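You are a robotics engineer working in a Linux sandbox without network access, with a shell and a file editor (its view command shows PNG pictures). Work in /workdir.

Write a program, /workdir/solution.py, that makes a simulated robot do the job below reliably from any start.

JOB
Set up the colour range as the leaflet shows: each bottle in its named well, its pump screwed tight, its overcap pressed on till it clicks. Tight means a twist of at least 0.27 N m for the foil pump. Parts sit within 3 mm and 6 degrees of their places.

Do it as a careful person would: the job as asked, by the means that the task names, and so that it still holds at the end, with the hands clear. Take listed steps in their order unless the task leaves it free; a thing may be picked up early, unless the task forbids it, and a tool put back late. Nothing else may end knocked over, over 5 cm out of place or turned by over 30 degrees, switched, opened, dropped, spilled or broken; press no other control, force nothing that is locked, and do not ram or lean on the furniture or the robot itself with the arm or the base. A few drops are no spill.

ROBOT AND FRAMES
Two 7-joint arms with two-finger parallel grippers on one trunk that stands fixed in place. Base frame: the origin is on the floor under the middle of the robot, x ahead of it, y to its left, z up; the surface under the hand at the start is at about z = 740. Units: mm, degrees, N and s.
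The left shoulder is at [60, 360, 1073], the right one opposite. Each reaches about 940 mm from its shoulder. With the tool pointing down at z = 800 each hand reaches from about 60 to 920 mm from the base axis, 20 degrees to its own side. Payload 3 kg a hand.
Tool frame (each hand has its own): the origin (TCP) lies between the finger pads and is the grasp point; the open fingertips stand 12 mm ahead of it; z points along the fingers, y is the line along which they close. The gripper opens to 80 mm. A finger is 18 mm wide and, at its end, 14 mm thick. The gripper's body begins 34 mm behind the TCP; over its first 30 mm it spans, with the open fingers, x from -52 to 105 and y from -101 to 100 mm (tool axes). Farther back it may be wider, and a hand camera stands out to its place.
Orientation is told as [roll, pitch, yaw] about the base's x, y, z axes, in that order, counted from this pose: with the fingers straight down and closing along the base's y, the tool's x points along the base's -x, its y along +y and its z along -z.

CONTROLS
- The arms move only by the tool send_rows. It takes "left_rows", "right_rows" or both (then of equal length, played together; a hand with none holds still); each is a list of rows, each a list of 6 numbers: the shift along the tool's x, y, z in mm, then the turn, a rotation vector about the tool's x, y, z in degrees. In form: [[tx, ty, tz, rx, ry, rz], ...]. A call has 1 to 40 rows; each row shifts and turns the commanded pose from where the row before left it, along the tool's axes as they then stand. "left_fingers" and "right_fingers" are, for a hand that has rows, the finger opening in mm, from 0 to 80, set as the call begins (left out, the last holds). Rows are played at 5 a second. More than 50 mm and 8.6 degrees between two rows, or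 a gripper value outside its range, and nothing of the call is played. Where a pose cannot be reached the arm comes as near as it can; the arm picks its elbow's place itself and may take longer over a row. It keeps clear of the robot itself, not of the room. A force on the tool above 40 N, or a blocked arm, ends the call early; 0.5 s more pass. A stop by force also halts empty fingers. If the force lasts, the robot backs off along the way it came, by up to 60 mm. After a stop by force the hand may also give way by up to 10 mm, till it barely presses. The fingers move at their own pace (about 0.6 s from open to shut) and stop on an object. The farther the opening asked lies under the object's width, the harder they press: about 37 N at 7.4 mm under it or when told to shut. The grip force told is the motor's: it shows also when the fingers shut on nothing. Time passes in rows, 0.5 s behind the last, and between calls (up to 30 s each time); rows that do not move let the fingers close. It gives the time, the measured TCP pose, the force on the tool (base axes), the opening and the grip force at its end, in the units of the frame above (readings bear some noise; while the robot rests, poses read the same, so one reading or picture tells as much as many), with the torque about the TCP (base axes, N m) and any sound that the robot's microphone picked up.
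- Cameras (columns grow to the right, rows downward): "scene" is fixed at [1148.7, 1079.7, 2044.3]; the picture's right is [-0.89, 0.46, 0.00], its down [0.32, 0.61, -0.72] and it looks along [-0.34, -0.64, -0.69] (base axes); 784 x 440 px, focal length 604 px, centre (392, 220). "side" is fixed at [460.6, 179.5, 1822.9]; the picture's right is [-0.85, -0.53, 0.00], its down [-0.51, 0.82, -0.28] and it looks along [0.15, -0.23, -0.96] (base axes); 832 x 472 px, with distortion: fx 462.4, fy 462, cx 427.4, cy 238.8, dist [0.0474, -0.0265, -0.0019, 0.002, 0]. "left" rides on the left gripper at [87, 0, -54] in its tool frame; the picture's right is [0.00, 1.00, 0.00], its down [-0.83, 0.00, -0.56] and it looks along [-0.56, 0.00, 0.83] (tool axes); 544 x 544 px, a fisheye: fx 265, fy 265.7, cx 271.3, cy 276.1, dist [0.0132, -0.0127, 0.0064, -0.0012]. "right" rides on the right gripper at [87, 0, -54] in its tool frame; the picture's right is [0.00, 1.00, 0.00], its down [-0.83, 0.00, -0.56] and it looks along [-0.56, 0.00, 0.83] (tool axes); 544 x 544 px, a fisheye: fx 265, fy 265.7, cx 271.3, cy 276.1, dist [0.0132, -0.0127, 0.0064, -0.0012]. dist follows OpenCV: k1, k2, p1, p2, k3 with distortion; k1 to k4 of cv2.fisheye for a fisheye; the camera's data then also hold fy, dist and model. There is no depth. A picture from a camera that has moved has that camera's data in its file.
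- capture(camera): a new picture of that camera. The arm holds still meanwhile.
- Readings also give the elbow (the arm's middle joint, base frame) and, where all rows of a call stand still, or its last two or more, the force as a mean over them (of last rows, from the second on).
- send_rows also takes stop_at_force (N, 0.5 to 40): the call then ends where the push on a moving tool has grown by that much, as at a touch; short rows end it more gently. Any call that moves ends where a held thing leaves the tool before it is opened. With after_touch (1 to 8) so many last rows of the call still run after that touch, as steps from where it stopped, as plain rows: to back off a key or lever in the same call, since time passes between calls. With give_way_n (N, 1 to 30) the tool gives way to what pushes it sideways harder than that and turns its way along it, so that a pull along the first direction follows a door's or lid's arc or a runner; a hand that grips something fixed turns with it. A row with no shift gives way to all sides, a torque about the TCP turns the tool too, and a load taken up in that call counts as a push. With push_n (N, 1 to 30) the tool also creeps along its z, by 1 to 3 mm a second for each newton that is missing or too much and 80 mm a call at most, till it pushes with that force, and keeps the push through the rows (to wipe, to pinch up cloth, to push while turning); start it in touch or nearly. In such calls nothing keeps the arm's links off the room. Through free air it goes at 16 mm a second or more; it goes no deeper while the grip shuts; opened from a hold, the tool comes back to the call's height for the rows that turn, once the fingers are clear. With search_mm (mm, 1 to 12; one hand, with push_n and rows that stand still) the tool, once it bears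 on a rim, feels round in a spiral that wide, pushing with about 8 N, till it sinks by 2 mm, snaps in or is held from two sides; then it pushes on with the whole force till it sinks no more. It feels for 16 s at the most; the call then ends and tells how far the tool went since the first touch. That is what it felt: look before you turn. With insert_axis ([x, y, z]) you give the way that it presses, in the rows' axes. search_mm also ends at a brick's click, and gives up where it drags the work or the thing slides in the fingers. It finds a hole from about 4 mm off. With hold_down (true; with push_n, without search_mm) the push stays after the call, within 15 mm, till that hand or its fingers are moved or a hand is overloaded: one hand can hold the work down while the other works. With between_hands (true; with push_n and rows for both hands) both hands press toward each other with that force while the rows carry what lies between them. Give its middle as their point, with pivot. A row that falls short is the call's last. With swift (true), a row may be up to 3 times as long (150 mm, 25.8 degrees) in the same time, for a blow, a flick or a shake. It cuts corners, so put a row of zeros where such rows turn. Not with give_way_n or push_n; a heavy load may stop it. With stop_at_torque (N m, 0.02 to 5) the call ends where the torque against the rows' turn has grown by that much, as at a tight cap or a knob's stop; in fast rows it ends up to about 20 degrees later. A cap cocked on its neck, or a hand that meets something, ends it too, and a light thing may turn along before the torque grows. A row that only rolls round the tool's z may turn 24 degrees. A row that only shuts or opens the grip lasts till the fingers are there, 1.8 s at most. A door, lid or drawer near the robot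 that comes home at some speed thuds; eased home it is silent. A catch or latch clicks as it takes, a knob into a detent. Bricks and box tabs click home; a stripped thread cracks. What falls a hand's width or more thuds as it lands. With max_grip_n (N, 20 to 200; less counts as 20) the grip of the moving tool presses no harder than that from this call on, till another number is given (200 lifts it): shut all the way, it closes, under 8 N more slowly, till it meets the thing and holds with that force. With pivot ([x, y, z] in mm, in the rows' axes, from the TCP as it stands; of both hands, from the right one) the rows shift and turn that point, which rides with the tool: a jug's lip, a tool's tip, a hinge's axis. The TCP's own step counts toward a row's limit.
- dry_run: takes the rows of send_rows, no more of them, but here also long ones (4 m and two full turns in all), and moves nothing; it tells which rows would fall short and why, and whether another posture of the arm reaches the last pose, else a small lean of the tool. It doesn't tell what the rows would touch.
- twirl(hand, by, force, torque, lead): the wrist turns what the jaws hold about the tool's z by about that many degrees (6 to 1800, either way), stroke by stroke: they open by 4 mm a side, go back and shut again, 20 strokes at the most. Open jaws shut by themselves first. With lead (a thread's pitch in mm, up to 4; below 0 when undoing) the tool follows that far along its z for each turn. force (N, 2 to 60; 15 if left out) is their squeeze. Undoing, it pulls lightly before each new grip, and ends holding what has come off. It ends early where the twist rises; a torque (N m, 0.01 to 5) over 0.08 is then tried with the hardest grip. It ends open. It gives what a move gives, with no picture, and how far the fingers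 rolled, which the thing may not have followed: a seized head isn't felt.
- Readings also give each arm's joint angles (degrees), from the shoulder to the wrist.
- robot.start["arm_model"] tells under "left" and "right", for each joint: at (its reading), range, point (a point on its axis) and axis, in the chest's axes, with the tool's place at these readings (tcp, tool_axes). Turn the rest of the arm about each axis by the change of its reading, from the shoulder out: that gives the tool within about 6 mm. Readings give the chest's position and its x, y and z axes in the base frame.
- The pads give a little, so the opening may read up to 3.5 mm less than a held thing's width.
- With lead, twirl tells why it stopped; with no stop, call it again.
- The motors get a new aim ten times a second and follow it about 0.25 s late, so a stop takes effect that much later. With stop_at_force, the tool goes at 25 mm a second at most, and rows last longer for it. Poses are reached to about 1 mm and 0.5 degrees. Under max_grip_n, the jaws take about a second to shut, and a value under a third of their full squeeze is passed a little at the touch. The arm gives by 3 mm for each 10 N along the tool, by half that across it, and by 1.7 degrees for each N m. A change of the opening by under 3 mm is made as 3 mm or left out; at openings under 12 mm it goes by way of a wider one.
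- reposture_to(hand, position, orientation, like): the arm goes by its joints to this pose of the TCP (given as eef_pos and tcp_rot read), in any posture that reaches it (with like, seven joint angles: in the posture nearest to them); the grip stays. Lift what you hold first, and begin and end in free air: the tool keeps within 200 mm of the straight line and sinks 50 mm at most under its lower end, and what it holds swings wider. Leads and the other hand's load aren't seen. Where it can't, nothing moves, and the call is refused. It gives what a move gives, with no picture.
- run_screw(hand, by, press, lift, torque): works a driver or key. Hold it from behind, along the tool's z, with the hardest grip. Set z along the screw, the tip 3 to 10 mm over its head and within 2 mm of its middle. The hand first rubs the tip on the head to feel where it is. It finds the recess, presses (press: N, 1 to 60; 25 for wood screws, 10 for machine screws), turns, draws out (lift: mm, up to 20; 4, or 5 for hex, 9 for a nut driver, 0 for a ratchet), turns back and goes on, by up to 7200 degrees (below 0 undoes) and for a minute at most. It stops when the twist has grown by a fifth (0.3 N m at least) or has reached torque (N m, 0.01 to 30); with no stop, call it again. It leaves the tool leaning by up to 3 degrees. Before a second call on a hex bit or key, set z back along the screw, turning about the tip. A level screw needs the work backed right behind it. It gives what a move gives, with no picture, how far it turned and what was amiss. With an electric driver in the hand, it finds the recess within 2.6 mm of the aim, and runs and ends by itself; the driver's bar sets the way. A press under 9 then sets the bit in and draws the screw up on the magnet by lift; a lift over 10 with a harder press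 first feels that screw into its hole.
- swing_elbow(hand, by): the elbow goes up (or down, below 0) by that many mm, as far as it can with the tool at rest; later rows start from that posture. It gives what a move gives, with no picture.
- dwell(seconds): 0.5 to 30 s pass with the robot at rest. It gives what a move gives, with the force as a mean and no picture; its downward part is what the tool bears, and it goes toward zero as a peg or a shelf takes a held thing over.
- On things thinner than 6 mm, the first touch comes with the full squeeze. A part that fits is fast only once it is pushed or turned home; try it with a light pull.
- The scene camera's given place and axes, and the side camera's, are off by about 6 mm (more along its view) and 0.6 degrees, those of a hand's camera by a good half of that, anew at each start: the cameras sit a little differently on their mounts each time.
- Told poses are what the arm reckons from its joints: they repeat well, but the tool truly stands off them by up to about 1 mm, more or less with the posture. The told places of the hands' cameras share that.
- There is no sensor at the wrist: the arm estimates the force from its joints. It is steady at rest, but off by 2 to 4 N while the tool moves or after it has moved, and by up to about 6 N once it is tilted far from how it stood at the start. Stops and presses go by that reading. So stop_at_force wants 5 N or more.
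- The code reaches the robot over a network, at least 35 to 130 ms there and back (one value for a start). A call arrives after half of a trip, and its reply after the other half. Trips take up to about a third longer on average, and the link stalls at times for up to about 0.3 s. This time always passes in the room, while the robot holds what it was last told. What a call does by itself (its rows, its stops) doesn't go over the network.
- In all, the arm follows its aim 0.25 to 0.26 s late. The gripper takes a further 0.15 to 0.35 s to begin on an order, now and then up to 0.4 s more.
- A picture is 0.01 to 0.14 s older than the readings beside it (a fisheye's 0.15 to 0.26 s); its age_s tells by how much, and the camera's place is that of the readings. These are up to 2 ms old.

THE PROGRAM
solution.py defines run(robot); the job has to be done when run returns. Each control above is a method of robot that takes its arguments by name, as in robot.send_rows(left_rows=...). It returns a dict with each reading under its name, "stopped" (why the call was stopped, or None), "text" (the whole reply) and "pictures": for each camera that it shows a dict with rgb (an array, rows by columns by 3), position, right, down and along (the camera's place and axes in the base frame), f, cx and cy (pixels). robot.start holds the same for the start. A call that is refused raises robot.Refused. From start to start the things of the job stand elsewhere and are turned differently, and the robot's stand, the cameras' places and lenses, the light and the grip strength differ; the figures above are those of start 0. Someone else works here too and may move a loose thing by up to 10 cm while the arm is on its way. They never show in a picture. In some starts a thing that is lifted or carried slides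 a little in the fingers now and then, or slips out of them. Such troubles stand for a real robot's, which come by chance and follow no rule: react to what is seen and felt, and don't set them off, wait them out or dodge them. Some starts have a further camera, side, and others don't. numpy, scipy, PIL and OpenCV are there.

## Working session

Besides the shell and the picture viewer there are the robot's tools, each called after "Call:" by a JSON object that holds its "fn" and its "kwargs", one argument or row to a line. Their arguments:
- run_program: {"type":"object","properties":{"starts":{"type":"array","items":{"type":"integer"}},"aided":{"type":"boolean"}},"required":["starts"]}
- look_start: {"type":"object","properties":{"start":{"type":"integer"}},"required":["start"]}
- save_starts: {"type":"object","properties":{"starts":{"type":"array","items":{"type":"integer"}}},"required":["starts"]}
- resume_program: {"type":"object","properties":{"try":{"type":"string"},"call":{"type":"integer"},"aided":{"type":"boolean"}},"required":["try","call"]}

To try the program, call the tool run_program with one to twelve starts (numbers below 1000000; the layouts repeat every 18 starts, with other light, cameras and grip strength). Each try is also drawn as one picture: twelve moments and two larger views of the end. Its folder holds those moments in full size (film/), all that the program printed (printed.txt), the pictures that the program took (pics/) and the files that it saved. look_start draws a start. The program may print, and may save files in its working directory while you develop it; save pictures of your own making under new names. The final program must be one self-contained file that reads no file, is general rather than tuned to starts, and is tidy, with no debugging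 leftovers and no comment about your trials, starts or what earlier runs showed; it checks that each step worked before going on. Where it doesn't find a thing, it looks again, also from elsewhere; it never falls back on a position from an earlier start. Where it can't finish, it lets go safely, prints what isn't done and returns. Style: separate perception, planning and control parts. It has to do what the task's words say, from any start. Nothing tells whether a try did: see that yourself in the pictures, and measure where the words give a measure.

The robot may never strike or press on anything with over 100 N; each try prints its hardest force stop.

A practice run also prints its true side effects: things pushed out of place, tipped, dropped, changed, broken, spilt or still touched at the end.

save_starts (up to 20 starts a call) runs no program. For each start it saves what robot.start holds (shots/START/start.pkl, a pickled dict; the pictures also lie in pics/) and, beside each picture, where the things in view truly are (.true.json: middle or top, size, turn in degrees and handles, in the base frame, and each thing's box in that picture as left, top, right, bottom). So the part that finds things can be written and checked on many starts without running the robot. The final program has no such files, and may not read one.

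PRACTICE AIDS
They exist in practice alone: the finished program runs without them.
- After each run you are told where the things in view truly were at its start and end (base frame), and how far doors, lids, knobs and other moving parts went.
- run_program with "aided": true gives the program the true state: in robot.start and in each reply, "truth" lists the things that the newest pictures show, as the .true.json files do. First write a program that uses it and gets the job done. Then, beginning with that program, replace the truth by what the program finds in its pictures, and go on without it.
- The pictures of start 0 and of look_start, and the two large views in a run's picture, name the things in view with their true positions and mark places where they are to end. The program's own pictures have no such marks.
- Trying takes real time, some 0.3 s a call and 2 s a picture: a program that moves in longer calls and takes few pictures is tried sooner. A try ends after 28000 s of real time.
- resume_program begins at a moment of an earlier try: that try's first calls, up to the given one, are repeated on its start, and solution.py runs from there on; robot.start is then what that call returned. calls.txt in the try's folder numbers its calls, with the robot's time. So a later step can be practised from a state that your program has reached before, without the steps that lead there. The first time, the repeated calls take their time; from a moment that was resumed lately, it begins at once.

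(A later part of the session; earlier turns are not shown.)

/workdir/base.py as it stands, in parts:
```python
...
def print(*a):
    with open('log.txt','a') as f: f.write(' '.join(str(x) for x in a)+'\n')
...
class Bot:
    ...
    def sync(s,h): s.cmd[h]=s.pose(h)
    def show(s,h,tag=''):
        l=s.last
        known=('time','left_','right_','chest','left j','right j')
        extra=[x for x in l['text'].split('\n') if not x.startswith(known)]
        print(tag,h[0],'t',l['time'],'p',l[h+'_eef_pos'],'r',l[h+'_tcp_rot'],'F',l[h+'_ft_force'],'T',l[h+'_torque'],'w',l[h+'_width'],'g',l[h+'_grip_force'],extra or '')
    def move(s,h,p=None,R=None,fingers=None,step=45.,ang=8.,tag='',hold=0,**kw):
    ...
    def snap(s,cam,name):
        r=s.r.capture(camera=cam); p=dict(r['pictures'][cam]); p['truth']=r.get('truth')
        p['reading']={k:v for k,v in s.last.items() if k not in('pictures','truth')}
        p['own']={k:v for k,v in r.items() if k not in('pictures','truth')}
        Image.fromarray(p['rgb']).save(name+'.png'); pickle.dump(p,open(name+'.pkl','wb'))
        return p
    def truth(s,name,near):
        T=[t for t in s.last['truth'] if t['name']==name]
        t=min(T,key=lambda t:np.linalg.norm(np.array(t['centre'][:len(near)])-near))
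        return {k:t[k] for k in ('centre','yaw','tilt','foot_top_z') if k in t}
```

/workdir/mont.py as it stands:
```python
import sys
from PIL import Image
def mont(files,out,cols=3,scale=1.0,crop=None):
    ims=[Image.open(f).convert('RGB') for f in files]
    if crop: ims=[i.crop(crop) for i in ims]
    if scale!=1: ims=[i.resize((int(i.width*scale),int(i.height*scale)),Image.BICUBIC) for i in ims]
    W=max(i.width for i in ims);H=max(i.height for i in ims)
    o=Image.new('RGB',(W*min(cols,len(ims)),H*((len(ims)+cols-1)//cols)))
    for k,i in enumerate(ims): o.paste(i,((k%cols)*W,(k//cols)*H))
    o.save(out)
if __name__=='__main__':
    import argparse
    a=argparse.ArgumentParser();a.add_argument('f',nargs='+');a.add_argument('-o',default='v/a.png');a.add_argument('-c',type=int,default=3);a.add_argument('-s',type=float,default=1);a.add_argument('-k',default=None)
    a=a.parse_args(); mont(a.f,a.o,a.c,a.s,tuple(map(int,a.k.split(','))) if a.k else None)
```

View /workdir/v/a.png

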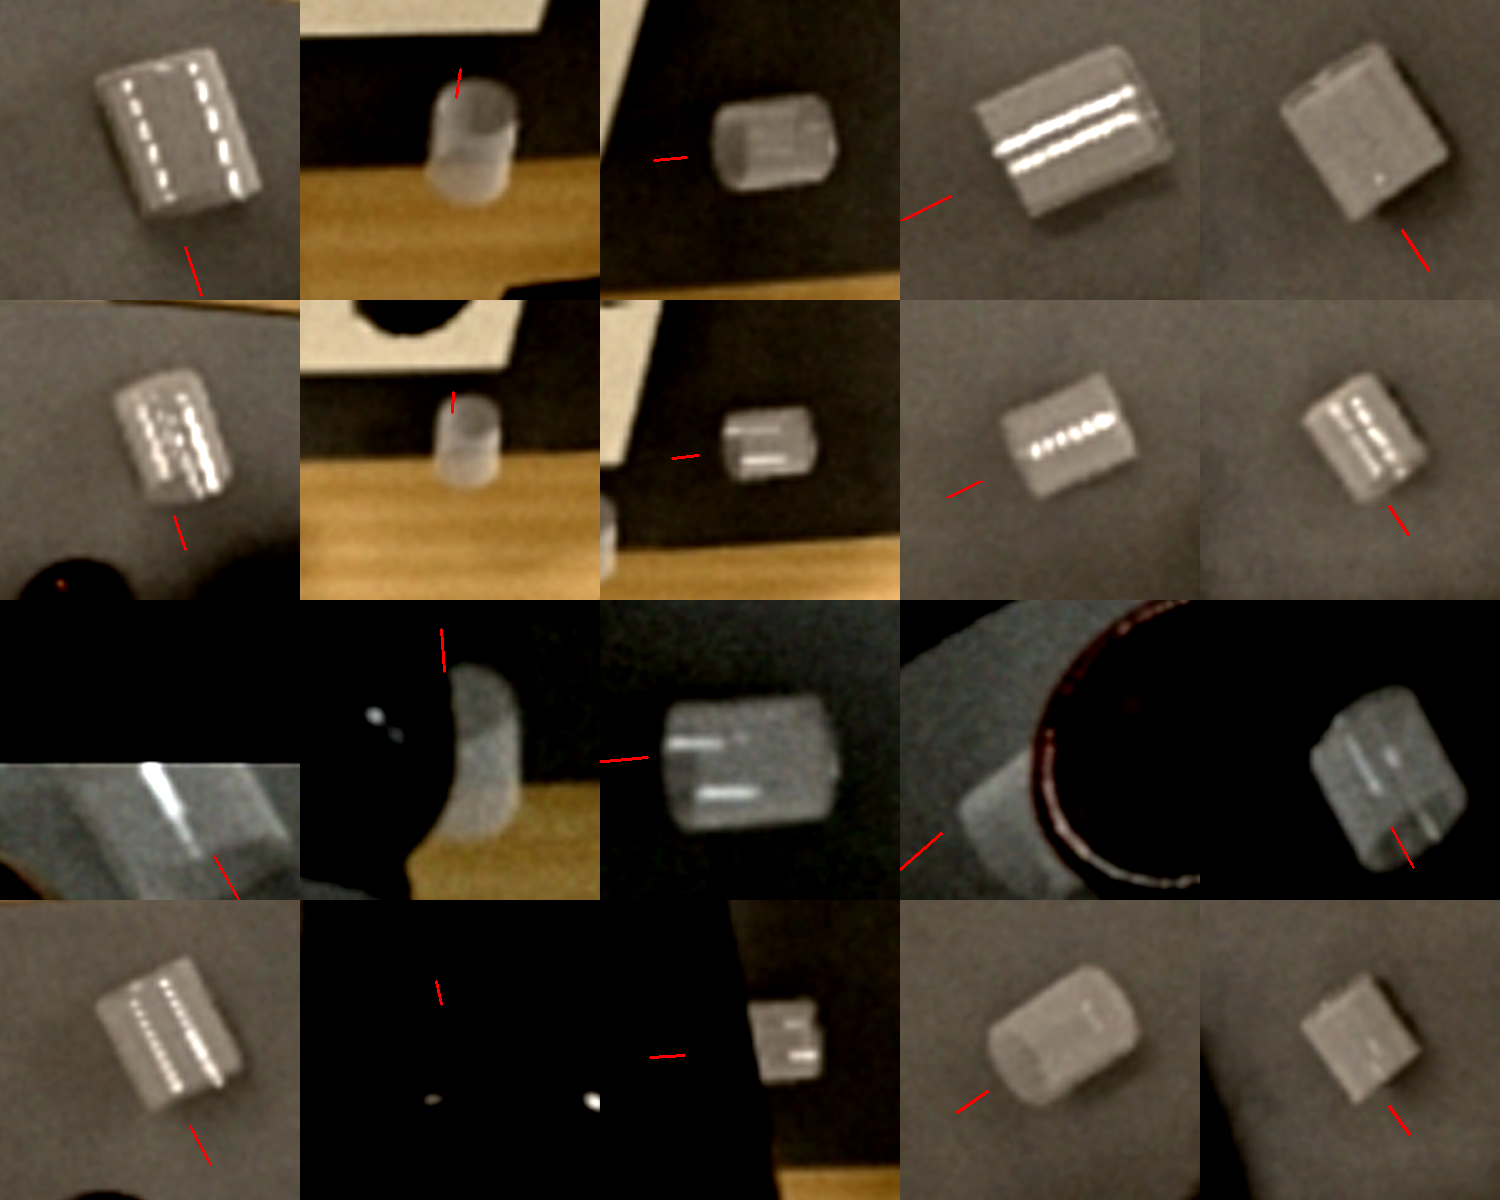

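```bash
cd /workdir && cat >> base.py <<'EOF'
def frame(z,x):
    z=np.array(z,float); z/=np.linalg.norm(z); x=np.array(x,float); x-=z*(x@z); x/=np.linalg.norm(x); return np.stack([x,np.cross(z,x),z],1)
def az(a): return np.array([np.cos(np.radians(a)),np.sin(np.radians(a)),0])
EOF
cat > ex11.py <<'EOF'
def run(robot):
    b=Bot(robot); W=np.array([605.5,99.])
    def st(n=None):
        print('      cap',b.truth('pump overcap',np.array(b.last['right_eef_pos'])),'pump',b.truth('foil pump',W))
    b.last=robot.send_rows(right_rows=[[0,0,-30,0,0,0]]*2+[[0]*6]*4,right_fingers=40); b.sync('right')
    b.move('right',[*W,980],[0,0,60]); b.move('right',[474,-117,980],[0,0,207]); 
    b.move('right',[474,-117,800],hold=3); b.snap('right','c0')
    b.move('right',[474,-117,764],step=15,hold=3); b.move('right',fingers=0,hold=4,max_grip_n=20,tag='grip'); b.snap('right','c1'); st()
    b.move('right',[474,-117,1000],hold=3); b.snap('right','c2'); st()
    b.move('right',[474,-117,1000],[0,0,75]); 
    R=frame(az(75),[0,0,-1]); off=R@[0,0,2.5]
    b.move('right',np.r_[W,980]-off,R,hold=3); print(b.last['right_joint angles']); st()
    b.move('right',np.r_[W,935]-off,R,hold=3); b.snap('right','c3'); st()
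    b.move('right',np.r_[W,895]-off,R,step=3,stop_at_force=6,tag='down'); b.snap('right','c4'); st()
    b.move('right',fingers=40,hold=4); b.snap('right','c5'); st()
    p,R=b.cmd['right']; b.move('right',np.r_[W,945]-off,hold=3); b.snap('right','c6'); st()
    b.move('right',fingers=0,hold=4)
    b.move('right',np.r_[W,900]-off,R,step=3,stop_at_force=6,tag='down'); b.snap('right','c7'); st()
    for i in range(12):
        p,R=b.cmd['right']; b.last=robot.send_rows(right_rows=[[2,0,0,0,0,0]]+[[0]*6]*2); b.show('right'); st()
        if b.last['right_ft_force'][2]>30: break
    b.snap('right','c8')
    b.last=robot.send_rows(right_rows=[[-25,0,0,0,0,0]]*2+[[0]*6]*3); b.show('right'); st(); b.snap('right','c9')
EOF
cat base.py ex11.py > solution.py
```

```text
(no output)
```

Call:
{"fn": "resume_program", "kwargs": {
  "try": "009_start7",
  "call": 91,
  "aided": true
}}

```text
start 7: the program ran to its end; ended at 238 s after 36 calls; force stops 2, the hardest at 143 N; side effects: none; picture: runs/014_start7/film.png
truly, at the start (base frame, mm): display bottle middle [478.0, 131.0, 812.0], turned -11.0 degrees; display bottle middle [699.0, 346.0, 812.0], turned -84.0 degrees; display bottle middle [504.0, 276.0, 812.0], turned 12.0 degrees; display bottle middle [481.0, 68.0, 812.0], turned -154.0 degrees; display bottle middle [547.0, 397.0, 812.0], turned 66.0 degrees; foil pump middle [487.0, -226.0, 829.0], turned -90.0 degrees; pump overcap middle [425.0, 87.0, 761.0], turned 25.0 degrees; foil pump middle [487.0, -276.0, 829.0], turned -90.0 degrees; pump overcap middle [691.0, 135.0, 761.0], turned -172.0 degrees; foil pump middle [487.0, -326.0, 829.0], turned -90.0 degrees; pump overcap middle [645.0, 197.0, 761.0], turned -85.0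 degrees; foil pump middle [487.0, -376.0, 829.0], turned -90.0 degrees; pump overcap middle [447.0, 9.0, 761.0], turned -64.0 degrees; foil pump middle [487.0, -426.0, 829.0], turned -90.0 degrees; pump overcap middle [474.0, -117.0, 761.0], turned 27.0 degrees; second foil pump head middle [487.0, -276.0, 901.0], slid to -0.0 (shut 0.0, open 5.0)
truly, at the end (base frame, mm): display bottle middle [606.0, 100.0, 820.0], turned -49.0 degrees; display bottle middle [699.0, 346.0, 812.0], turned -84.0 degrees; display bottle middle [504.0, 276.0, 812.0], turned 12.0 degrees; display bottle middle [481.0, 68.0, 812.0], turned -154.0 degrees; display bottle middle [547.0, 397.0, 812.0], turned 66.0 degrees; foil pump middle [606.0, 100.0, 831.0], turned 61.0 degrees; pump overcap middle [425.0, 87.0, 761.0], turned 25.0 degrees; foil pump middle [486.0, -281.0, 829.0], turned -85.0 degrees; pump overcap middle [691.0, 135.0, 761.0], turned -172.0 degrees; foil pump middle [486.0, -325.0, 829.0], turned -90.0 degrees; pump overcap middle [645.0, 197.0, 761.0], turned -85.0 degrees; foil pump middle [486.0, -375.0, 829.0], turned -89.0 degrees; pump overcap middle [447.0, 9.0, 761.0], turned -64.0 degrees; foil pump middle [486.0, -425.0, 829.0], turned -92.0 degrees; pump overcap middle [474.0, -117.0, 761.0], turned 27.0 degrees; first foil pump head middle [606.0, 100.0, 903.0], slid to -0.0 (shut 0.0, open 5.0)
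truly, parts that move: second foil pump head slides from 0 (shut) to 5 (open) mm: -0 at the start, -0 to -0 on the way, -0 at the end; first foil pump head slides from 0 (shut) to 5 (open) mm: 0 at the start, 0 to 5 on the way, -0 at the end
```

```bash
cd /workdir && cut -c1-300 runs/014_start7/log.txt; cd runs/014_start7; python ../../mont.py c0.png c1.png c2.png c3.png c4.png c6.png c7.png c8.png c9.png -o ../../v/a.png -k 100,140,444,484 -s 1.4
```

```text
 r t 189.8 p [605.3, 99.3, 979.7] r [0.3, 0.4, 60.0] F [-1.6, 0.6, 0.7] T [-0.03, -0.3, -0.08] w 40.3 g 0.2 
 r t 194.2 p [474.7, -117.2, 979.8] r [-0.1, -0.4, -152.8] F [-0.7, 1.4, 0.4] T [-0.04, -0.09, 0.0] w 40.3 g 0.1 
 r t 195.7 p [474.1, -115.8, 830.9] r [0.2, -0.9, -153.1] F [-2.0, 1.5, 3.2] T [-0.19, -0.19, -0.06] w 40.3 g 0.0 ['stops so far: 1, the hardest at 143 N', 'stopped in row 5 (right hand): the force on the tool passed its limit at 143 N (the readings are from after the stop); the commanded pose is no
 r t 197.1 p [479.0, -118.2, 825.0] r [4.5, -0.3, -154.3] F [-2.2, -0.3, 1.2] T [0.11, -0.13, 0.08] w 40.3 g 0.0 ['stops so far: 2, the hardest at 143 N', 'stopped in row 3 (right hand): the force on the tool passed its limit at 53 N (the readings are from after the stop); the commanded pose is now 
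grip r t 200.4 p [478.5, -117.3, 825.7] r [3.9, -0.3, -154.2] F [-1.9, 1.4, 0.6] T [-0.2, -0.32, -0.09] w 0.0 g 33.4 ['stops so far: 2, the hardest at 143 N']
      cap {'centre': [474.0, -117.0, 761.0], 'yaw': 27.0, 'tilt': 90, 'foot_top_z': [750.0, 773.0]} pump {'centre': [607.0, 99.0, 831.0], 'yaw': 61.0, 'tilt': 0, 'foot_top_z': [765.0, 897.0]}
 r t 202.6 p [474.4, -118.4, 1000.4] r [3.8, -0.3, -154.2] F [-0.3, -0.9, -1.0] T [0.09, -0.08, -0.1] w 0.0 g 33.0 ['stops so far: 2, the hardest at 143 N']
      cap {'centre': [474.0, -117.0, 761.0], 'yaw': 27.0, 'tilt': 90, 'foot_top_z': [750.0, 773.0]} pump {'centre': [607.0, 99.0, 831.0], 'yaw': 61.0, 'tilt': 0, 'foot_top_z': [765.0, 897.0]}
 r t 206.8 p [474.2, -118.5, 1000.9] r [0.3, -0.7, 74.8] F [-1.9, 2.3, 2.0] T [-0.29, -0.27, -0.17] w 0.0 g 33.2 ['stops so far: 2, the hardest at 143 N']
 r t 210.3 p [604.6, 95.8, 982.8] r [146.1, -89.1, -70.9] F [-5.1, -0.5, 0.5] T [-0.18, -0.22, -0.51] w 0.0 g 33.3 ['stops so far: 2, the hardest at 143 N']
[9.9, 30.8, 22.7, 112.7, 123.7, 57.6, -156.1]
      cap {'centre': [691.0, 135.0, 761.0], 'yaw': -172.0, 'tilt': 90, 'foot_top_z': [750.0, 773.0]} pump {'centre': [607.0, 99.0, 831.0], 'yaw': 61.0, 'tilt': 0, 'foot_top_z': [765.0, 897.0]}
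 r t 211.7 p [604.1, 97.1, 938.0] r [145.6, -89.1, -70.3] F [-2.8, 1.1, 0.5] T [-0.17, -0.3, -0.44] w 0.0 g 33.4 ['stops so far: 2, the hardest at 143 N']
      cap {'centre': [691.0, 135.0, 761.0], 'yaw': -172.0, 'tilt': 90, 'foot_top_z': [750.0, 773.0]} pump {'centre': [607.0, 99.0, 831.0], 'yaw': 61.0, 'tilt': 0, 'foot_top_z': [765.0, 897.0]}
down r t 214.3 p [604.1, 97.7, 919.3] r [146.3, -89.1, -71.1] F [-2.8, 2.3, 1.5] T [0.01, -0.16, -0.39] w 0.0 g 33.3 ['stops so far: 2, the hardest at 143 N', "stopped in row 9 (right hand): the force on the tool changed by as much as was asked; the commanded pose now lies on the row's line, as far 
      cap {'centre': [691.0, 135.0, 761.0], 'yaw': -172.0, 'tilt': 90, 'foot_top_z': [750.0, 773.0]} pump {'centre': [607.0, 99.0, 831.0], 'yaw': 61.0, 'tilt': 0, 'foot_top_z': [765.0, 897.0]}
 r t 216.5 p [604.2, 97.6, 919.7] r [150.6, -89.2, -75.4] F [-2.7, 2.0, 2.8] T [-0.11, -0.16, -0.36] w 40.0 g 0.0 ['stops so far: 2, the hardest at 143 N']
      cap {'centre': [691.0, 135.0, 761.0], 'yaw': -172.0, 'tilt': 90, 'foot_top_z': [750.0, 773.0]} pump {'centre': [614.0, 97.0, 832.0], 'yaw': 62.0, 'tilt': 8, 'foot_top_z': [764.0, 899.0]}
 r t 218.1 p [604.6, 95.9, 944.4] r [146.0, -89.1, -70.8] F [-2.8, 2.7, 1.1] T [-0.18, -0.15, -0.33] w 40.0 g 0.0 ['stops so far: 2, the hardest at 143 N']
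      cap {'centre': [691.0, 135.0, 761.0], 'yaw': -172.0, 'tilt': 90, 'foot_top_z': [750.0, 773.0]} pump {'centre': [606.0, 99.0, 831.0], 'yaw': 61.0, 'tilt': 0, 'foot_top_z': [765.0, 897.0]}
 r t 221.9 p [604.6, 96.0, 944.3] r [145.9, -89.1, -70.6] F [-2.7, 2.6, 0.9] T [-0.17, -0.15, -0.32] w 0.0 g 0.2 ['stops so far: 2, the hardest at 143 N']
down r t 224.7 p [605.2, 96.6, 919.3] r [146.3, -89.1, -71.1] F [-3.0, 0.1, 1.1] T [-0.12, -0.18, -0.39] w 0.0 g 0.1 ['stops so far: 2, the hardest at 143 N', "stopped in row 11 (right hand): the force on the tool changed by as much as was asked; the commanded pose now lies on the row's line, as far
      cap {'centre': [691.0, 135.0, 761.0], 'yaw': -172.0, 'tilt': 90, 'foot_top_z': [750.0, 773.0]} pump {'centre': [606.0, 99.0, 831.0], 'yaw': 61.0, 'tilt': 0, 'foot_top_z': [765.0, 897.0]}
 r t 226.1 p [604.8, 96.5, 919.1] r [153.2, -89.1, -77.9] F [-3.1, 0.4, 5.3] T [-0.1, -0.24, -0.42] w 0.0 g 0.1 ['stops so far: 2, the hardest at 143 N']
      cap {'centre': [691.0, 135.0, 761.0], 'yaw': -172.0, 'tilt': 90, 'foot_top_z': [750.0, 773.0]} pump {'centre': [606.0, 99.0, 830.0], 'yaw': 61.0, 'tilt': 0, 'foot_top_z': [764.0, 897.0]}
 r t 227.2 p [605.1, 96.8, 918.3] r [158.3, -89.0, -83.1] F [-3.4, -0.1, 9.4] T [-0.21, -0.23, -0.42] w 0.0 g 0.1 ['stops so far: 2, the hardest at 143 N']
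      cap {'centre': [691.0, 135.0, 761.0], 'yaw': -172.0, 'tilt': 90, 'foot_top_z': [750.0, 773.0]} pump {'centre': [606.0, 100.0, 830.0], 'yaw': 61.0, 'tilt': 0, 'foot_top_z': [764.0, 896.0]}
 r t 228.3 p [605.1, 97.0, 917.6] r [159.7, -89.0, -84.5] F [-2.7, -1.2, 10.0] T [-0.14, -0.25, -0.19] w 0.0 g 0.1 ['stops so far: 2, the hardest at 143 N']
      cap {'centre': [691.0, 135.0, 761.0], 'yaw': -172.0, 'tilt': 90, 'foot_top_z': [750.0, 773.0]} pump {'centre': [606.0, 100.0, 830.0], 'yaw': 61.0, 'tilt': 0, 'foot_top_z': [764.0, 896.0]}
 r t 229.5 p [605.2, 97.1, 916.2] r [161.8, -89.0, -86.5] F [-3.9, 0.6, 12.5] T [-0.16, -0.2, -0.23] w 0.0 g 0.0 ['stops so far: 2, the hardest at 143 N']
      cap {'centre': [691.0, 135.0, 761.0], 'yaw': -172.0, 'tilt': 90, 'foot_top_z': [750.0, 773.0]} pump {'centre': [606.0, 100.0, 830.0], 'yaw': 61.0, 'tilt': 0, 'foot_top_z': [764.0, 896.0]}
 r t 230.7 p [605.5, 97.3, 914.8] r [164.4, -88.9, -89.1] F [-3.8, 0.7, 14.9] T [-0.08, -0.08, -0.41] w 0.0 g 0.1 ['stops so far: 2, the hardest at 143 N']
      cap {'centre': [691.0, 135.0, 761.0], 'yaw': -172.0, 'tilt': 90, 'foot_top_z': [750.0, 773.0]} pump {'centre': [606.0, 100.0, 830.0], 'yaw': 61.0, 'tilt': 0, 'foot_top_z': [764.0, 896.0]}
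 r t 231.8 p [605.4, 97.3, 913.8] r [167.2, -88.9, -92.0] F [-3.6, 1.2, 16.6] T [-0.21, -0.04, -0.42] w 0.0 g 0.0 ['stops so far: 2, the hardest at 143 N']
      cap {'centre': [691.0, 135.0, 761.0], 'yaw': -172.0, 'tilt': 90, 'foot_top_z': [750.0, 773.0]} pump {'centre': [606.0, 100.0, 830.0], 'yaw': 61.0, 'tilt': 0, 'foot_top_z': [764.0, 896.0]}
 r t 233.0 p [605.4, 97.4, 913.7] r [173.0, -88.8, -97.7] F [-4.8, 1.3, 20.6] T [-0.24, -0.01, -0.49] w 0.0 g 0.2 ['stops so far: 2, the hardest at 143 N']
      cap {'centre': [691.0, 135.0, 761.0], 'yaw': -172.0, 'tilt': 90, 'foot_top_z': [750.0, 773.0]} pump {'centre': [606.0, 100.0, 830.0], 'yaw': 61.0, 'tilt': 0, 'foot_top_z': [764.0, 896.0]}
 r t 234.1 p [606.1, 98.2, 913.7] r [176.3, -88.7, -101.0] F [-5.0, 1.0, 25.0] T [-0.41, -0.12, -0.46] w 0.0 g 0.1 ['stops so far: 2, the hardest at 143 N']
      cap {'centre': [691.0, 135.0, 761.0], 'yaw': -172.0, 'tilt': 90, 'foot_top_z': [750.0, 773.0]} pump {'centre': [606.0, 100.0, 830.0], 'yaw': 61.0, 'tilt': 0, 'foot_top_z': [764.0, 896.0]}
 r t 235.3 p [606.2, 98.3, 913.6] r [178.3, -88.6, -103.0] F [-5.1, 0.9, 26.9] T [-0.41, -0.12, -0.46] w 0.0 g 0.1 ['stops so far: 2, the hardest at 143 N']
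      cap {'centre': [691.0, 135.0, 761.0], 'yaw': -172.0, 'tilt': 90, 'foot_top_z': [750.0, 773.0]} pump {'centre': [607.0, 101.0, 830.0], 'yaw': 61.0, 'tilt': 1, 'foot_top_z': [764.0, 896.0]}
 r t 236.4 p [606.2, 98.3, 913.5] r [-176.7, -88.4, -108.0] F [-5.8, -0.9, 31.9] T [-0.37, -0.17, -0.52] w 0.0 g 0.1 ['stops so far: 2, the hardest at 143 N']
      cap {'centre': [691.0, 135.0, 761.0], 'yaw': -172.0, 'tilt': 90, 'foot_top_z': [750.0, 773.0]} pump {'centre': [607.0, 101.0, 830.0], 'yaw': 61.0, 'tilt': 1, 'foot_top_z': [764.0, 896.0]}
 r t 238.2 p [604.7, 96.3, 948.6] r [146.0, -89.1, -70.7] F [-5.5, 1.1, -1.5] T [0.12, -0.11, -0.71] w 0.0 g 0.0 ['stops so far: 2, the hardest at 143 N']
      cap {'centre': [691.0, 135.0, 761.0], 'yaw': -172.0, 'tilt': 90, 'foot_top_z': [750.0, 773.0]} pump {'centre': [606.0, 100.0, 831.0], 'yaw': 61.0, 'tilt': 0, 'foot_top_z': [765.0, 897.0]}
```

View /workdir/v/a.png

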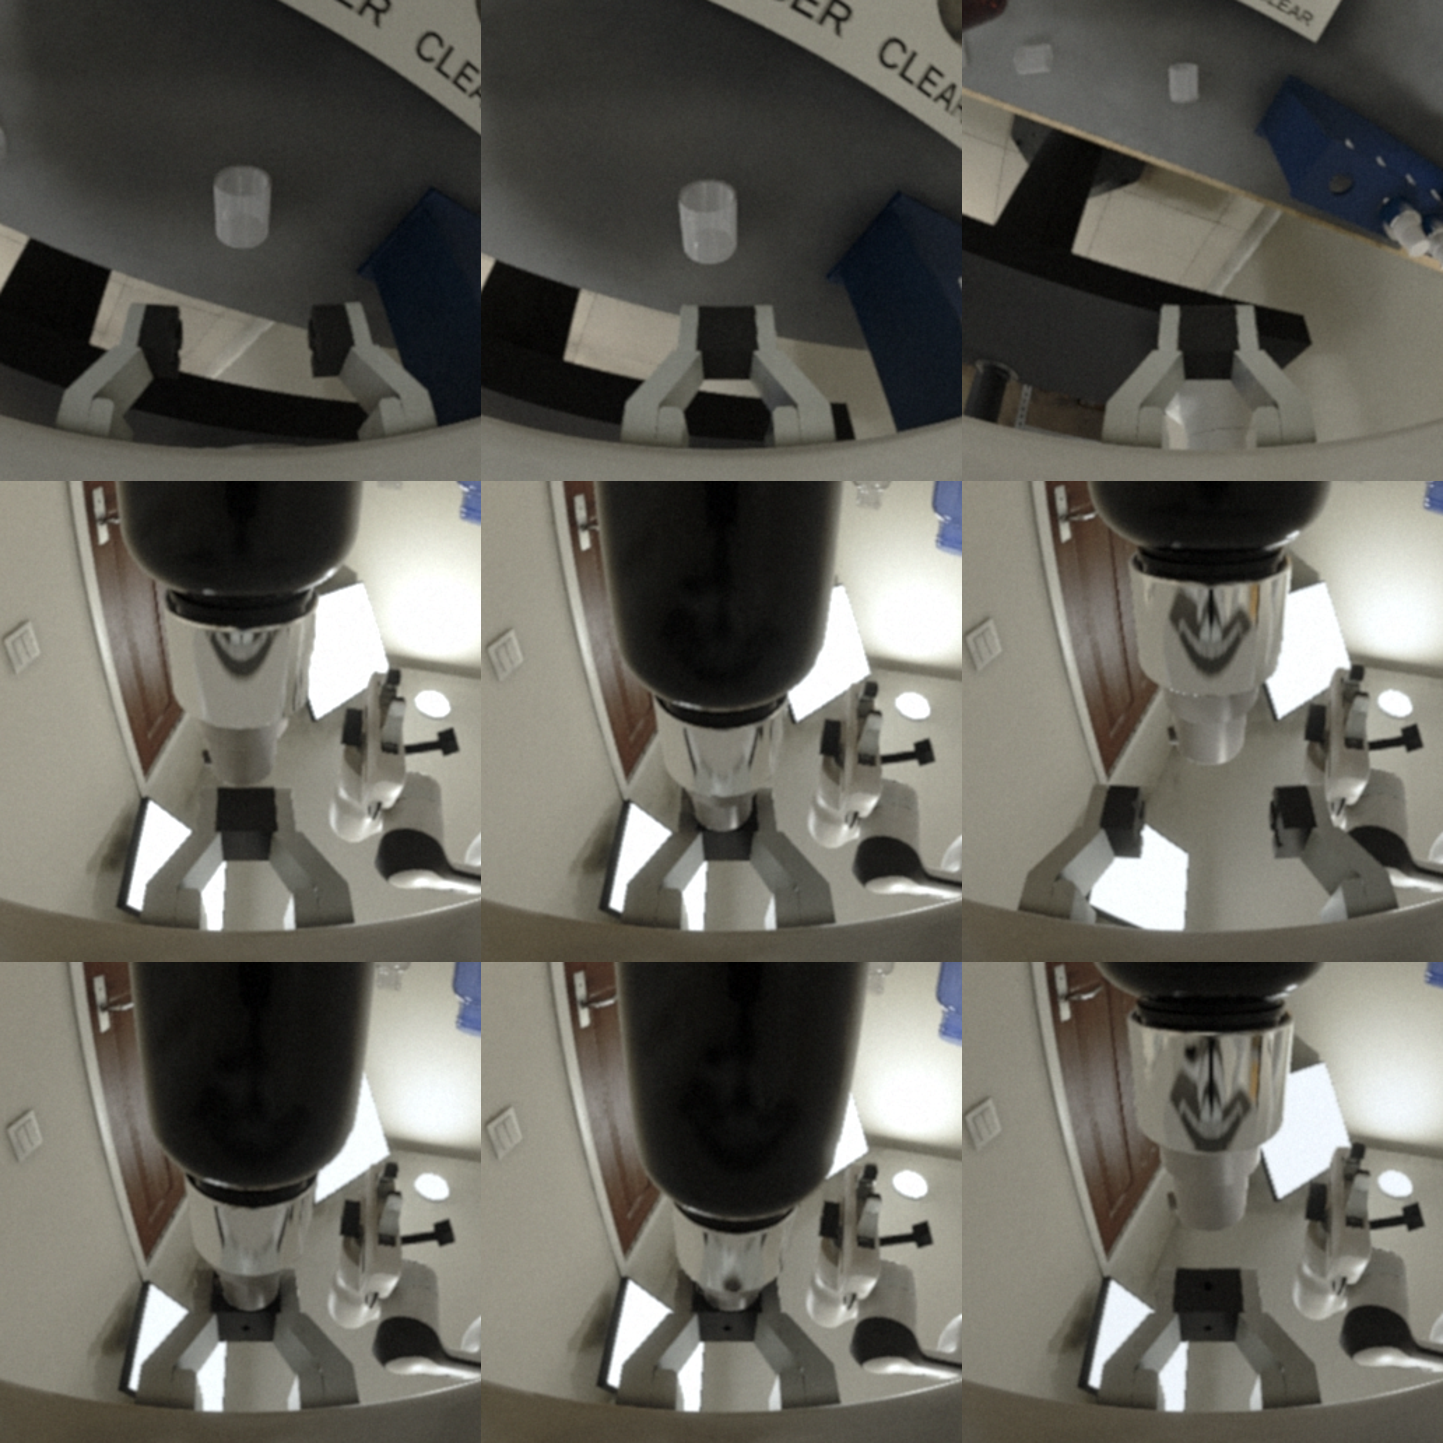

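```bash
cd /workdir && cat > ex11.py <<'EOF'
def run(robot):
    b=Bot(robot); W=np.array([606,99.]); h='left'
    def st(n=None):
        T=b.last['truth']; P=np.array(b.last[h+'_eef_pos'])
        c=b.truth('pump overcap',P); p=b.truth('foil pump',W); print('      cap',c['centre'],c['yaw'],c['tilt'],'pump',p['centre'],p['tilt'])
    b.last=robot.send_rows(right_rows=[[0,0,-30,0,0,0]]*4+[[0]*6]*4,right_fingers=40); b.sync('right')
    b.move('right',[500,-300,1100],[0,0,0])
    C=[645,197]
    b.move(h,[*C,980],frame([0,0,-1],az(-85)),fingers=36); 
    b.move(h,[*C,800],step=15,hold=3); b.snap(h,'c0')
    b.move(h,[*C,764],step=10,hold=3); b.move(h,fingers=0,hold=4,max_grip_n=20,tag='grip'); b.snap(h,'c1'); st()
    b.move(h,[*C,1000],hold=3); b.snap(h,'c2'); st()
    b.move(h,[*C,1000],[0,0,-90]); 
    R=frame(az(-90),[0,0,-1]); off=R@[0,0,2.5]
    b.move(h,np.r_[W,980]-off,R,hold=3); print(b.last[h+'_joint angles']); st()
    b.move(h,np.r_[W,935]-off,R,hold=3); b.snap(h,'c3'); st()
    b.move(h,np.r_[W,895]-off,R,step=3,stop_at_force=6,tag='down'); b.snap(h,'c4'); st()
    b.move(h,fingers=40,hold=4); b.snap(h,'c5'); st()
    b.move(h,np.r_[W,945]-off,hold=3); b.snap(h,'c6'); st()
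    b.move(h,fingers=0,hold=4)
    b.move(h,np.r_[W,900]-off,R,step=3,stop_at_force=6,tag='down'); b.snap(h,'c7'); st()
    for i in range(12):
        b.last=robot.send_rows(left_rows=[[2,0,0,0,0,0]]+[[0]*6]*2); b.show(h); st()
        if b.last[h+'_ft_force'][2]>30: break
    b.snap(h,'c8')
    b.last=robot.send_rows(left_rows=[[-25,0,0,0,0,0]]*2+[[0]*6]*3); b.show(h); st(); b.snap(h,'c9')
EOF
cat base.py ex11.py > solution.py
```

```text
(no output)
```

Call:
{"fn": "resume_program", "kwargs": {
  "try": "009_start7",
  "call": 91,
  "aided": true
}}

```text
start 7: the program ran to its end; ended at 248 s after 39 calls; force stops 0; side effects: none; picture: runs/015_start7/film.png
truly, at the start (base frame, mm): display bottle middle [478.0, 131.0, 812.0], turned -11.0 degrees; display bottle middle [699.0, 346.0, 812.0], turned -84.0 degrees; display bottle middle [504.0, 276.0, 812.0], turned 12.0 degrees; display bottle middle [481.0, 68.0, 812.0], turned -154.0 degrees; display bottle middle [547.0, 397.0, 812.0], turned 66.0 degrees; foil pump middle [487.0, -226.0, 829.0], turned -90.0 degrees; pump overcap middle [425.0, 87.0, 761.0], turned 25.0 degrees; foil pump middle [487.0, -276.0, 829.0], turned -90.0 degrees; pump overcap middle [691.0, 135.0, 761.0], turned -172.0 degrees; foil pump middle [487.0, -326.0, 829.0], turned -90.0 degrees; pump overcap middle [645.0, 197.0, 761.0], turned -85.0 degrees; foil pump middle [487.0, -376.0, 829.0], turned -90.0 degrees; pump overcap middle [447.0, 9.0, 761.0], turned -64.0 degrees; foil pump middle [487.0, -426.0, 829.0], turned -90.0 degrees; pump overcap middle [474.0, -117.0, 761.0], turned 27.0 degrees; second foil pump head middle [487.0, -276.0, 901.0], slid to -0.0 (shut 0.0, open 5.0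)
truly, at the end (base frame, mm): display bottle middle [614.0, 107.0, 822.0], turned -55.0 degrees; display bottle middle [699.0, 346.0, 812.0], turned -84.0 degrees; display bottle middle [504.0, 276.0, 812.0], turned 12.0 degrees; display bottle middle [481.0, 68.0, 812.0], turned -154.0 degrees; display bottle middle [547.0, 397.0, 812.0], turned 66.0 degrees; foil pump middle [616.0, 109.0, 832.0], turned 55.0 degrees; pump overcap middle [425.0, 87.0, 761.0], turned 25.0 degrees; foil pump middle [486.0, -282.0, 829.0], turned -86.0 degrees; pump overcap middle [691.0, 135.0, 761.0], turned -172.0 degrees; foil pump middle [487.0, -326.0, 829.0], turned -90.0 degrees; pump overcap middle [525.0, 224.0, 762.0], turned -73.0 degrees; foil pump middle [487.0, -376.0, 829.0], turned -90.0 degrees; pump overcap middle [447.0, 9.0, 761.0], turned -64.0 degrees; foil pump middle [487.0, -426.0, 829.0], turned -90.0 degrees; pump overcap middle [474.0, -117.0, 761.0], turned 27.0 degrees; first foil pump head middle [628.0, 122.0, 902.0], slid to -0.0 (shut 0.0, open 5.0)
truly, parts that move: second foil pump head slides from 0 (shut) to 5 (open) mm: -0 at the start, -0 to -0 on the way, -0 at the end; first foil pump head slides from 0 (shut) to 5 (open) mm: 0 at the start, 0 to 5 on the way, -0 at the end
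```

```bash
cd /workdir && cut -c1-220 runs/015_start7/log.txt; cd runs/015_start7; python ../../mont.py c0.png c1.png c2.png c3.png c4.png c6.png c7.png c8.png c9.png -o ../../v/a.png -k 150,200,394,470 -s 1.8
```

```text
 r t 191.9 p [499.8, -299.6, 1099.7] r [0.0, 0.2, -0.2] F [-2.0, 0.3, 0.1] T [-0.05, -0.24, 0.01] w 40.3 g 0.2 
 l t 195.6 p [644.3, 198.4, 979.9] r [-0.1, 0.2, 95.1] F [1.6, 0.6, 2.1] T [0.06, 0.0, 0.09] w 36.1 g 0.1 
 l t 199.9 p [644.9, 198.0, 800.3] r [0.0, 0.2, 95.1] F [1.9, -0.7, 0.4] T [0.02, 0.22, 0.06] w 36.1 g 0.2 
 l t 202.1 p [644.0, 197.9, 764.1] r [0.0, 0.2, 95.1] F [1.1, 1.3, 1.2] T [-0.01, 0.0, 0.05] w 36.1 g 0.0 
grip l t 204.9 p [644.1, 197.9, 764.1] r [0.0, 0.2, 95.1] F [1.0, 1.3, 1.1] T [0.01, 0.0, 0.05] w 21.8 g 17.3 
      cap [644.0, 197.0, 761.0] -135.0 90 pump [607.0, 99.0, 831.0] 0
 l t 207.5 p [644.6, 198.4, 1000.1] r [0.0, 0.2, 95.1] F [0.3, -0.1, 0.2] T [0.17, -0.11, 0.02] w 21.8 g 17.2 
      cap [645.0, 197.0, 997.0] -130.0 90 pump [607.0, 99.0, 831.0] 0
 l t 210.8 p [645.1, 199.5, 999.6] r [0.2, 0.1, 145.4] F [1.4, 2.4, 0.9] T [-0.17, -0.11, 0.1] w 21.8 g 17.5 ['left hand out of reach, approached as far as the arm can: row 7 (row 7: joint 7 at its end (1 is at the shoul
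 l t 214.4 p [588.5, 285.3, 984.1] r [-19.6, -89.5, 164.7] F [1.9, -0.7, 1.5] T [0.02, -0.54, 0.11] w 21.8 g 17.6 ['the left forearm leant on something, up to 29 N']
[49.6, 93.9, -85.2, 50.3, 9.4, 143.8, 101.5]
      cap [586.0, 287.0, 983.0] -35.0 0 pump [605.0, 102.0, 830.0] 2
 l t 215.2 p [589.0, 277.5, 978.7] r [-75.2, -89.8, -134.2] F [1.3, -1.3, 1.3] T [-0.17, -0.47, 0.06] w 21.8 g 17.8 ['left hand out of reach, approached as far as the arm can: row 1 (row 1: the arm is stretched; short by
      cap [586.0, 279.0, 978.0] -30.0 1 pump [613.0, 105.0, 832.0] 8
down l t 223.1 p [543.7, 253.5, 962.1] r [158.7, -88.5, 17.0] F [1.9, -0.9, 0.5] T [-0.02, -0.44, -0.13] w 21.8 g 17.3 ['the left forearm leant on something, up to 46 N', 'hardest press of base, trunk or arm so far: 45 N
      cap [541.0, 254.0, 961.0] -5.0 2 pump [620.0, 111.0, 831.0] 18
 l t 225.2 p [544.2, 254.0, 962.3] r [170.5, -88.5, 5.2] F [1.6, -1.9, 1.2] T [-0.11, -0.51, -0.22] w 39.8 g 0.1 ['the left forearm leant on something, up to 14 N', 'heard: thud', 'hardest press of base, trunk or arm so 
      cap [525.0, 224.0, 762.0] -73.0 90 pump [620.0, 111.0, 831.0] 18
 l t 226.2 p [543.5, 252.1, 961.7] r [172.1, -88.5, 3.7] F [2.4, -2.2, 0.8] T [-0.1, -0.42, -0.12] w 39.8 g 0.1 ['left hand out of reach, approached as far as the arm can: row 1 (row 1: joint 2, 6, 7 at its end (1 is at 
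      cap [525.0, 224.0, 762.0] -73.0 90 pump [620.0, 111.0, 831.0] 17
 l t 229.8 p [543.6, 252.2, 961.3] r [164.9, -88.4, 10.9] F [3.0, -0.8, 1.6] T [-0.03, -0.67, 0.07] w 0.0 g 0.1 ['the left forearm leant on something, up to 15 N', 'hardest press of base, trunk or arm so far: 45 N', 'sto
down l t 231.8 p [539.1, 249.6, 964.7] r [160.2, -88.2, 18.6] F [2.7, -0.4, 1.0] T [0.05, -0.39, 0.06] w 0.0 g 0.0 ['the left forearm leant on something, up to 40 N', 'hardest press of base, trunk or arm so far: 45 N', '
      cap [525.0, 224.0, 762.0] -73.0 90 pump [620.0, 113.0, 831.0] 19
 l t 233.2 p [539.4, 249.9, 963.5] r [159.9, -88.2, 18.8] F [2.3, -0.8, 0.6] T [0.07, -0.28, -0.01] w 0.0 g 0.1 ['the left forearm leant on something, up to 12 N', 'hardest press of base, trunk or arm so far: 45 N', 'sto
      cap [525.0, 224.0, 762.0] -73.0 90 pump [620.0, 113.0, 831.0] 19
 l t 234.3 p [539.0, 249.8, 961.3] r [161.4, -88.2, 17.4] F [2.4, -1.8, 1.1] T [0.11, -0.3, -0.07] w 0.0 g 0.1 ['the left forearm leant on something, up to 15 N', 'hardest press of base, trunk or arm so far: 45 N', 'stop
      cap [525.0, 224.0, 762.0] -73.0 90 pump [620.0, 112.0, 831.0] 19
 l t 235.5 p [538.8, 250.1, 960.4] r [158.0, -88.3, 20.8] F [2.5, -2.4, 0.7] T [-0.02, -0.25, -0.18] w 0.0 g 0.0 ['the left forearm leant on something, up to 26 N', 'hardest press of base, trunk or arm so far: 45 N', 'st
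      cap [525.0, 224.0, 762.0] -73.0 90 pump [620.0, 113.0, 831.0] 19
 l t 236.7 p [538.3, 251.1, 960.4] r [148.3, -88.3, 30.3] F [2.1, -2.3, 0.4] T [-0.04, -0.27, -0.22] w 0.0 g 0.0 ['the left forearm leant on something, up to 38 N', 'hardest press of base, trunk or arm so far: 45 N', 'st
      cap [525.0, 224.0, 762.0] -73.0 90 pump [620.0, 113.0, 831.0] 19
 l t 237.6 p [538.1, 251.3, 962.0] r [139.3, -88.5, 39.4] F [2.7, -1.5, 0.3] T [-0.02, -0.27, -0.06] w 0.0 g 0.2 ['the left forearm leant on something, up to 44 N', 'hardest press of base, trunk or arm so far: 45 N', 'st
      cap [525.0, 224.0, 762.0] -73.0 90 pump [620.0, 112.0, 831.0] 19
 l t 238.7 p [538.7, 252.2, 959.8] r [139.4, -88.5, 39.4] F [2.4, -2.0, 1.3] T [0.0, -0.42, -0.1] w 0.0 g 0.0 ['the left forearm leant on something, up to 13 N', 'hardest press of base, trunk or arm so far: 45 N', 'stops
      cap [525.0, 224.0, 762.0] -73.0 90 pump [620.0, 112.0, 831.0] 19
 l t 239.9 p [538.4, 251.8, 959.1] r [138.1, -88.5, 40.6] F [3.0, -1.5, 0.7] T [0.03, -0.35, -0.04] w 0.0 g 0.1 ['the left forearm leant on something, up to 15 N', 'hardest press of base, trunk or arm so far: 45 N', 'sto
      cap [525.0, 224.0, 762.0] -73.0 90 pump [620.0, 112.0, 831.0] 19
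 l t 241.0 p [538.3, 252.0, 957.9] r [133.5, -88.6, 45.3] F [2.9, -1.2, 1.5] T [0.02, -0.4, 0.02] w 0.0 g 0.1 ['the left forearm leant on something, up to 22 N', 'hardest press of base, trunk or arm so far: 45 N', 'stops
      cap [525.0, 224.0, 762.0] -73.0 90 pump [620.0, 112.0, 831.0] 19
 l t 242.2 p [537.3, 252.5, 957.7] r [126.0, -88.7, 52.9] F [2.4, -1.2, 0.8] T [0.01, -0.36, 0.03] w 0.0 g 0.1 ['the left forearm leant on something, up to 33 N', 'hardest press of base, trunk or arm so far: 45 N', 'stop
      cap [525.0, 224.0, 762.0] -73.0 90 pump [620.0, 112.0, 831.0] 19
 l t 243.3 p [537.3, 252.4, 957.7] r [126.0, -88.6, 52.9] F [2.4, -1.1, 0.9] T [0.03, -0.36, 0.06] w 0.0 g 0.1 ['the left forearm leant on something, up to 32 N', 'hardest press of base, trunk or arm so far: 45 N', 'stop
      cap [525.0, 224.0, 762.0] -73.0 90 pump [620.0, 112.0, 831.0] 19
 l t 244.4 p [537.4, 253.0, 957.4] r [112.8, -88.7, 66.3] F [2.8, -2.8, 0.2] T [0.08, -0.3, -0.19] w 0.0 g 0.0 ['the left forearm leant on something, up to 41 N', 'hardest press of base, trunk or arm so far: 45 N', 'stop
      cap [525.0, 224.0, 762.0] -73.0 90 pump [620.0, 112.0, 831.0] 19
 l t 245.6 p [537.5, 252.4, 956.1] r [112.6, -88.8, 66.4] F [2.6, -2.6, 0.3] T [0.0, -0.26, -0.11] w 0.0 g 0.0 ['the left forearm leant on something, up to 14 N', 'hardest press of base, trunk or arm so far: 45 N', 'stop
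      cap [525.0, 224.0, 762.0] -73.0 90 pump [620.0, 112.0, 831.0] 19
 l t 248.1 p [538.6, 252.7, 1005.1] r [122.4, -88.7, 56.6] F [2.4, -0.6, 1.0] T [-0.13, -0.37, 0.16] w 0.0 g 0.0 ['the left forearm leant on something, up to 14 N', 'hardest press of base, trunk or arm so far: 45 N', 'st
      cap [525.0, 224.0, 762.0] -73.0 90 pump [616.0, 109.0, 832.0] 14
```

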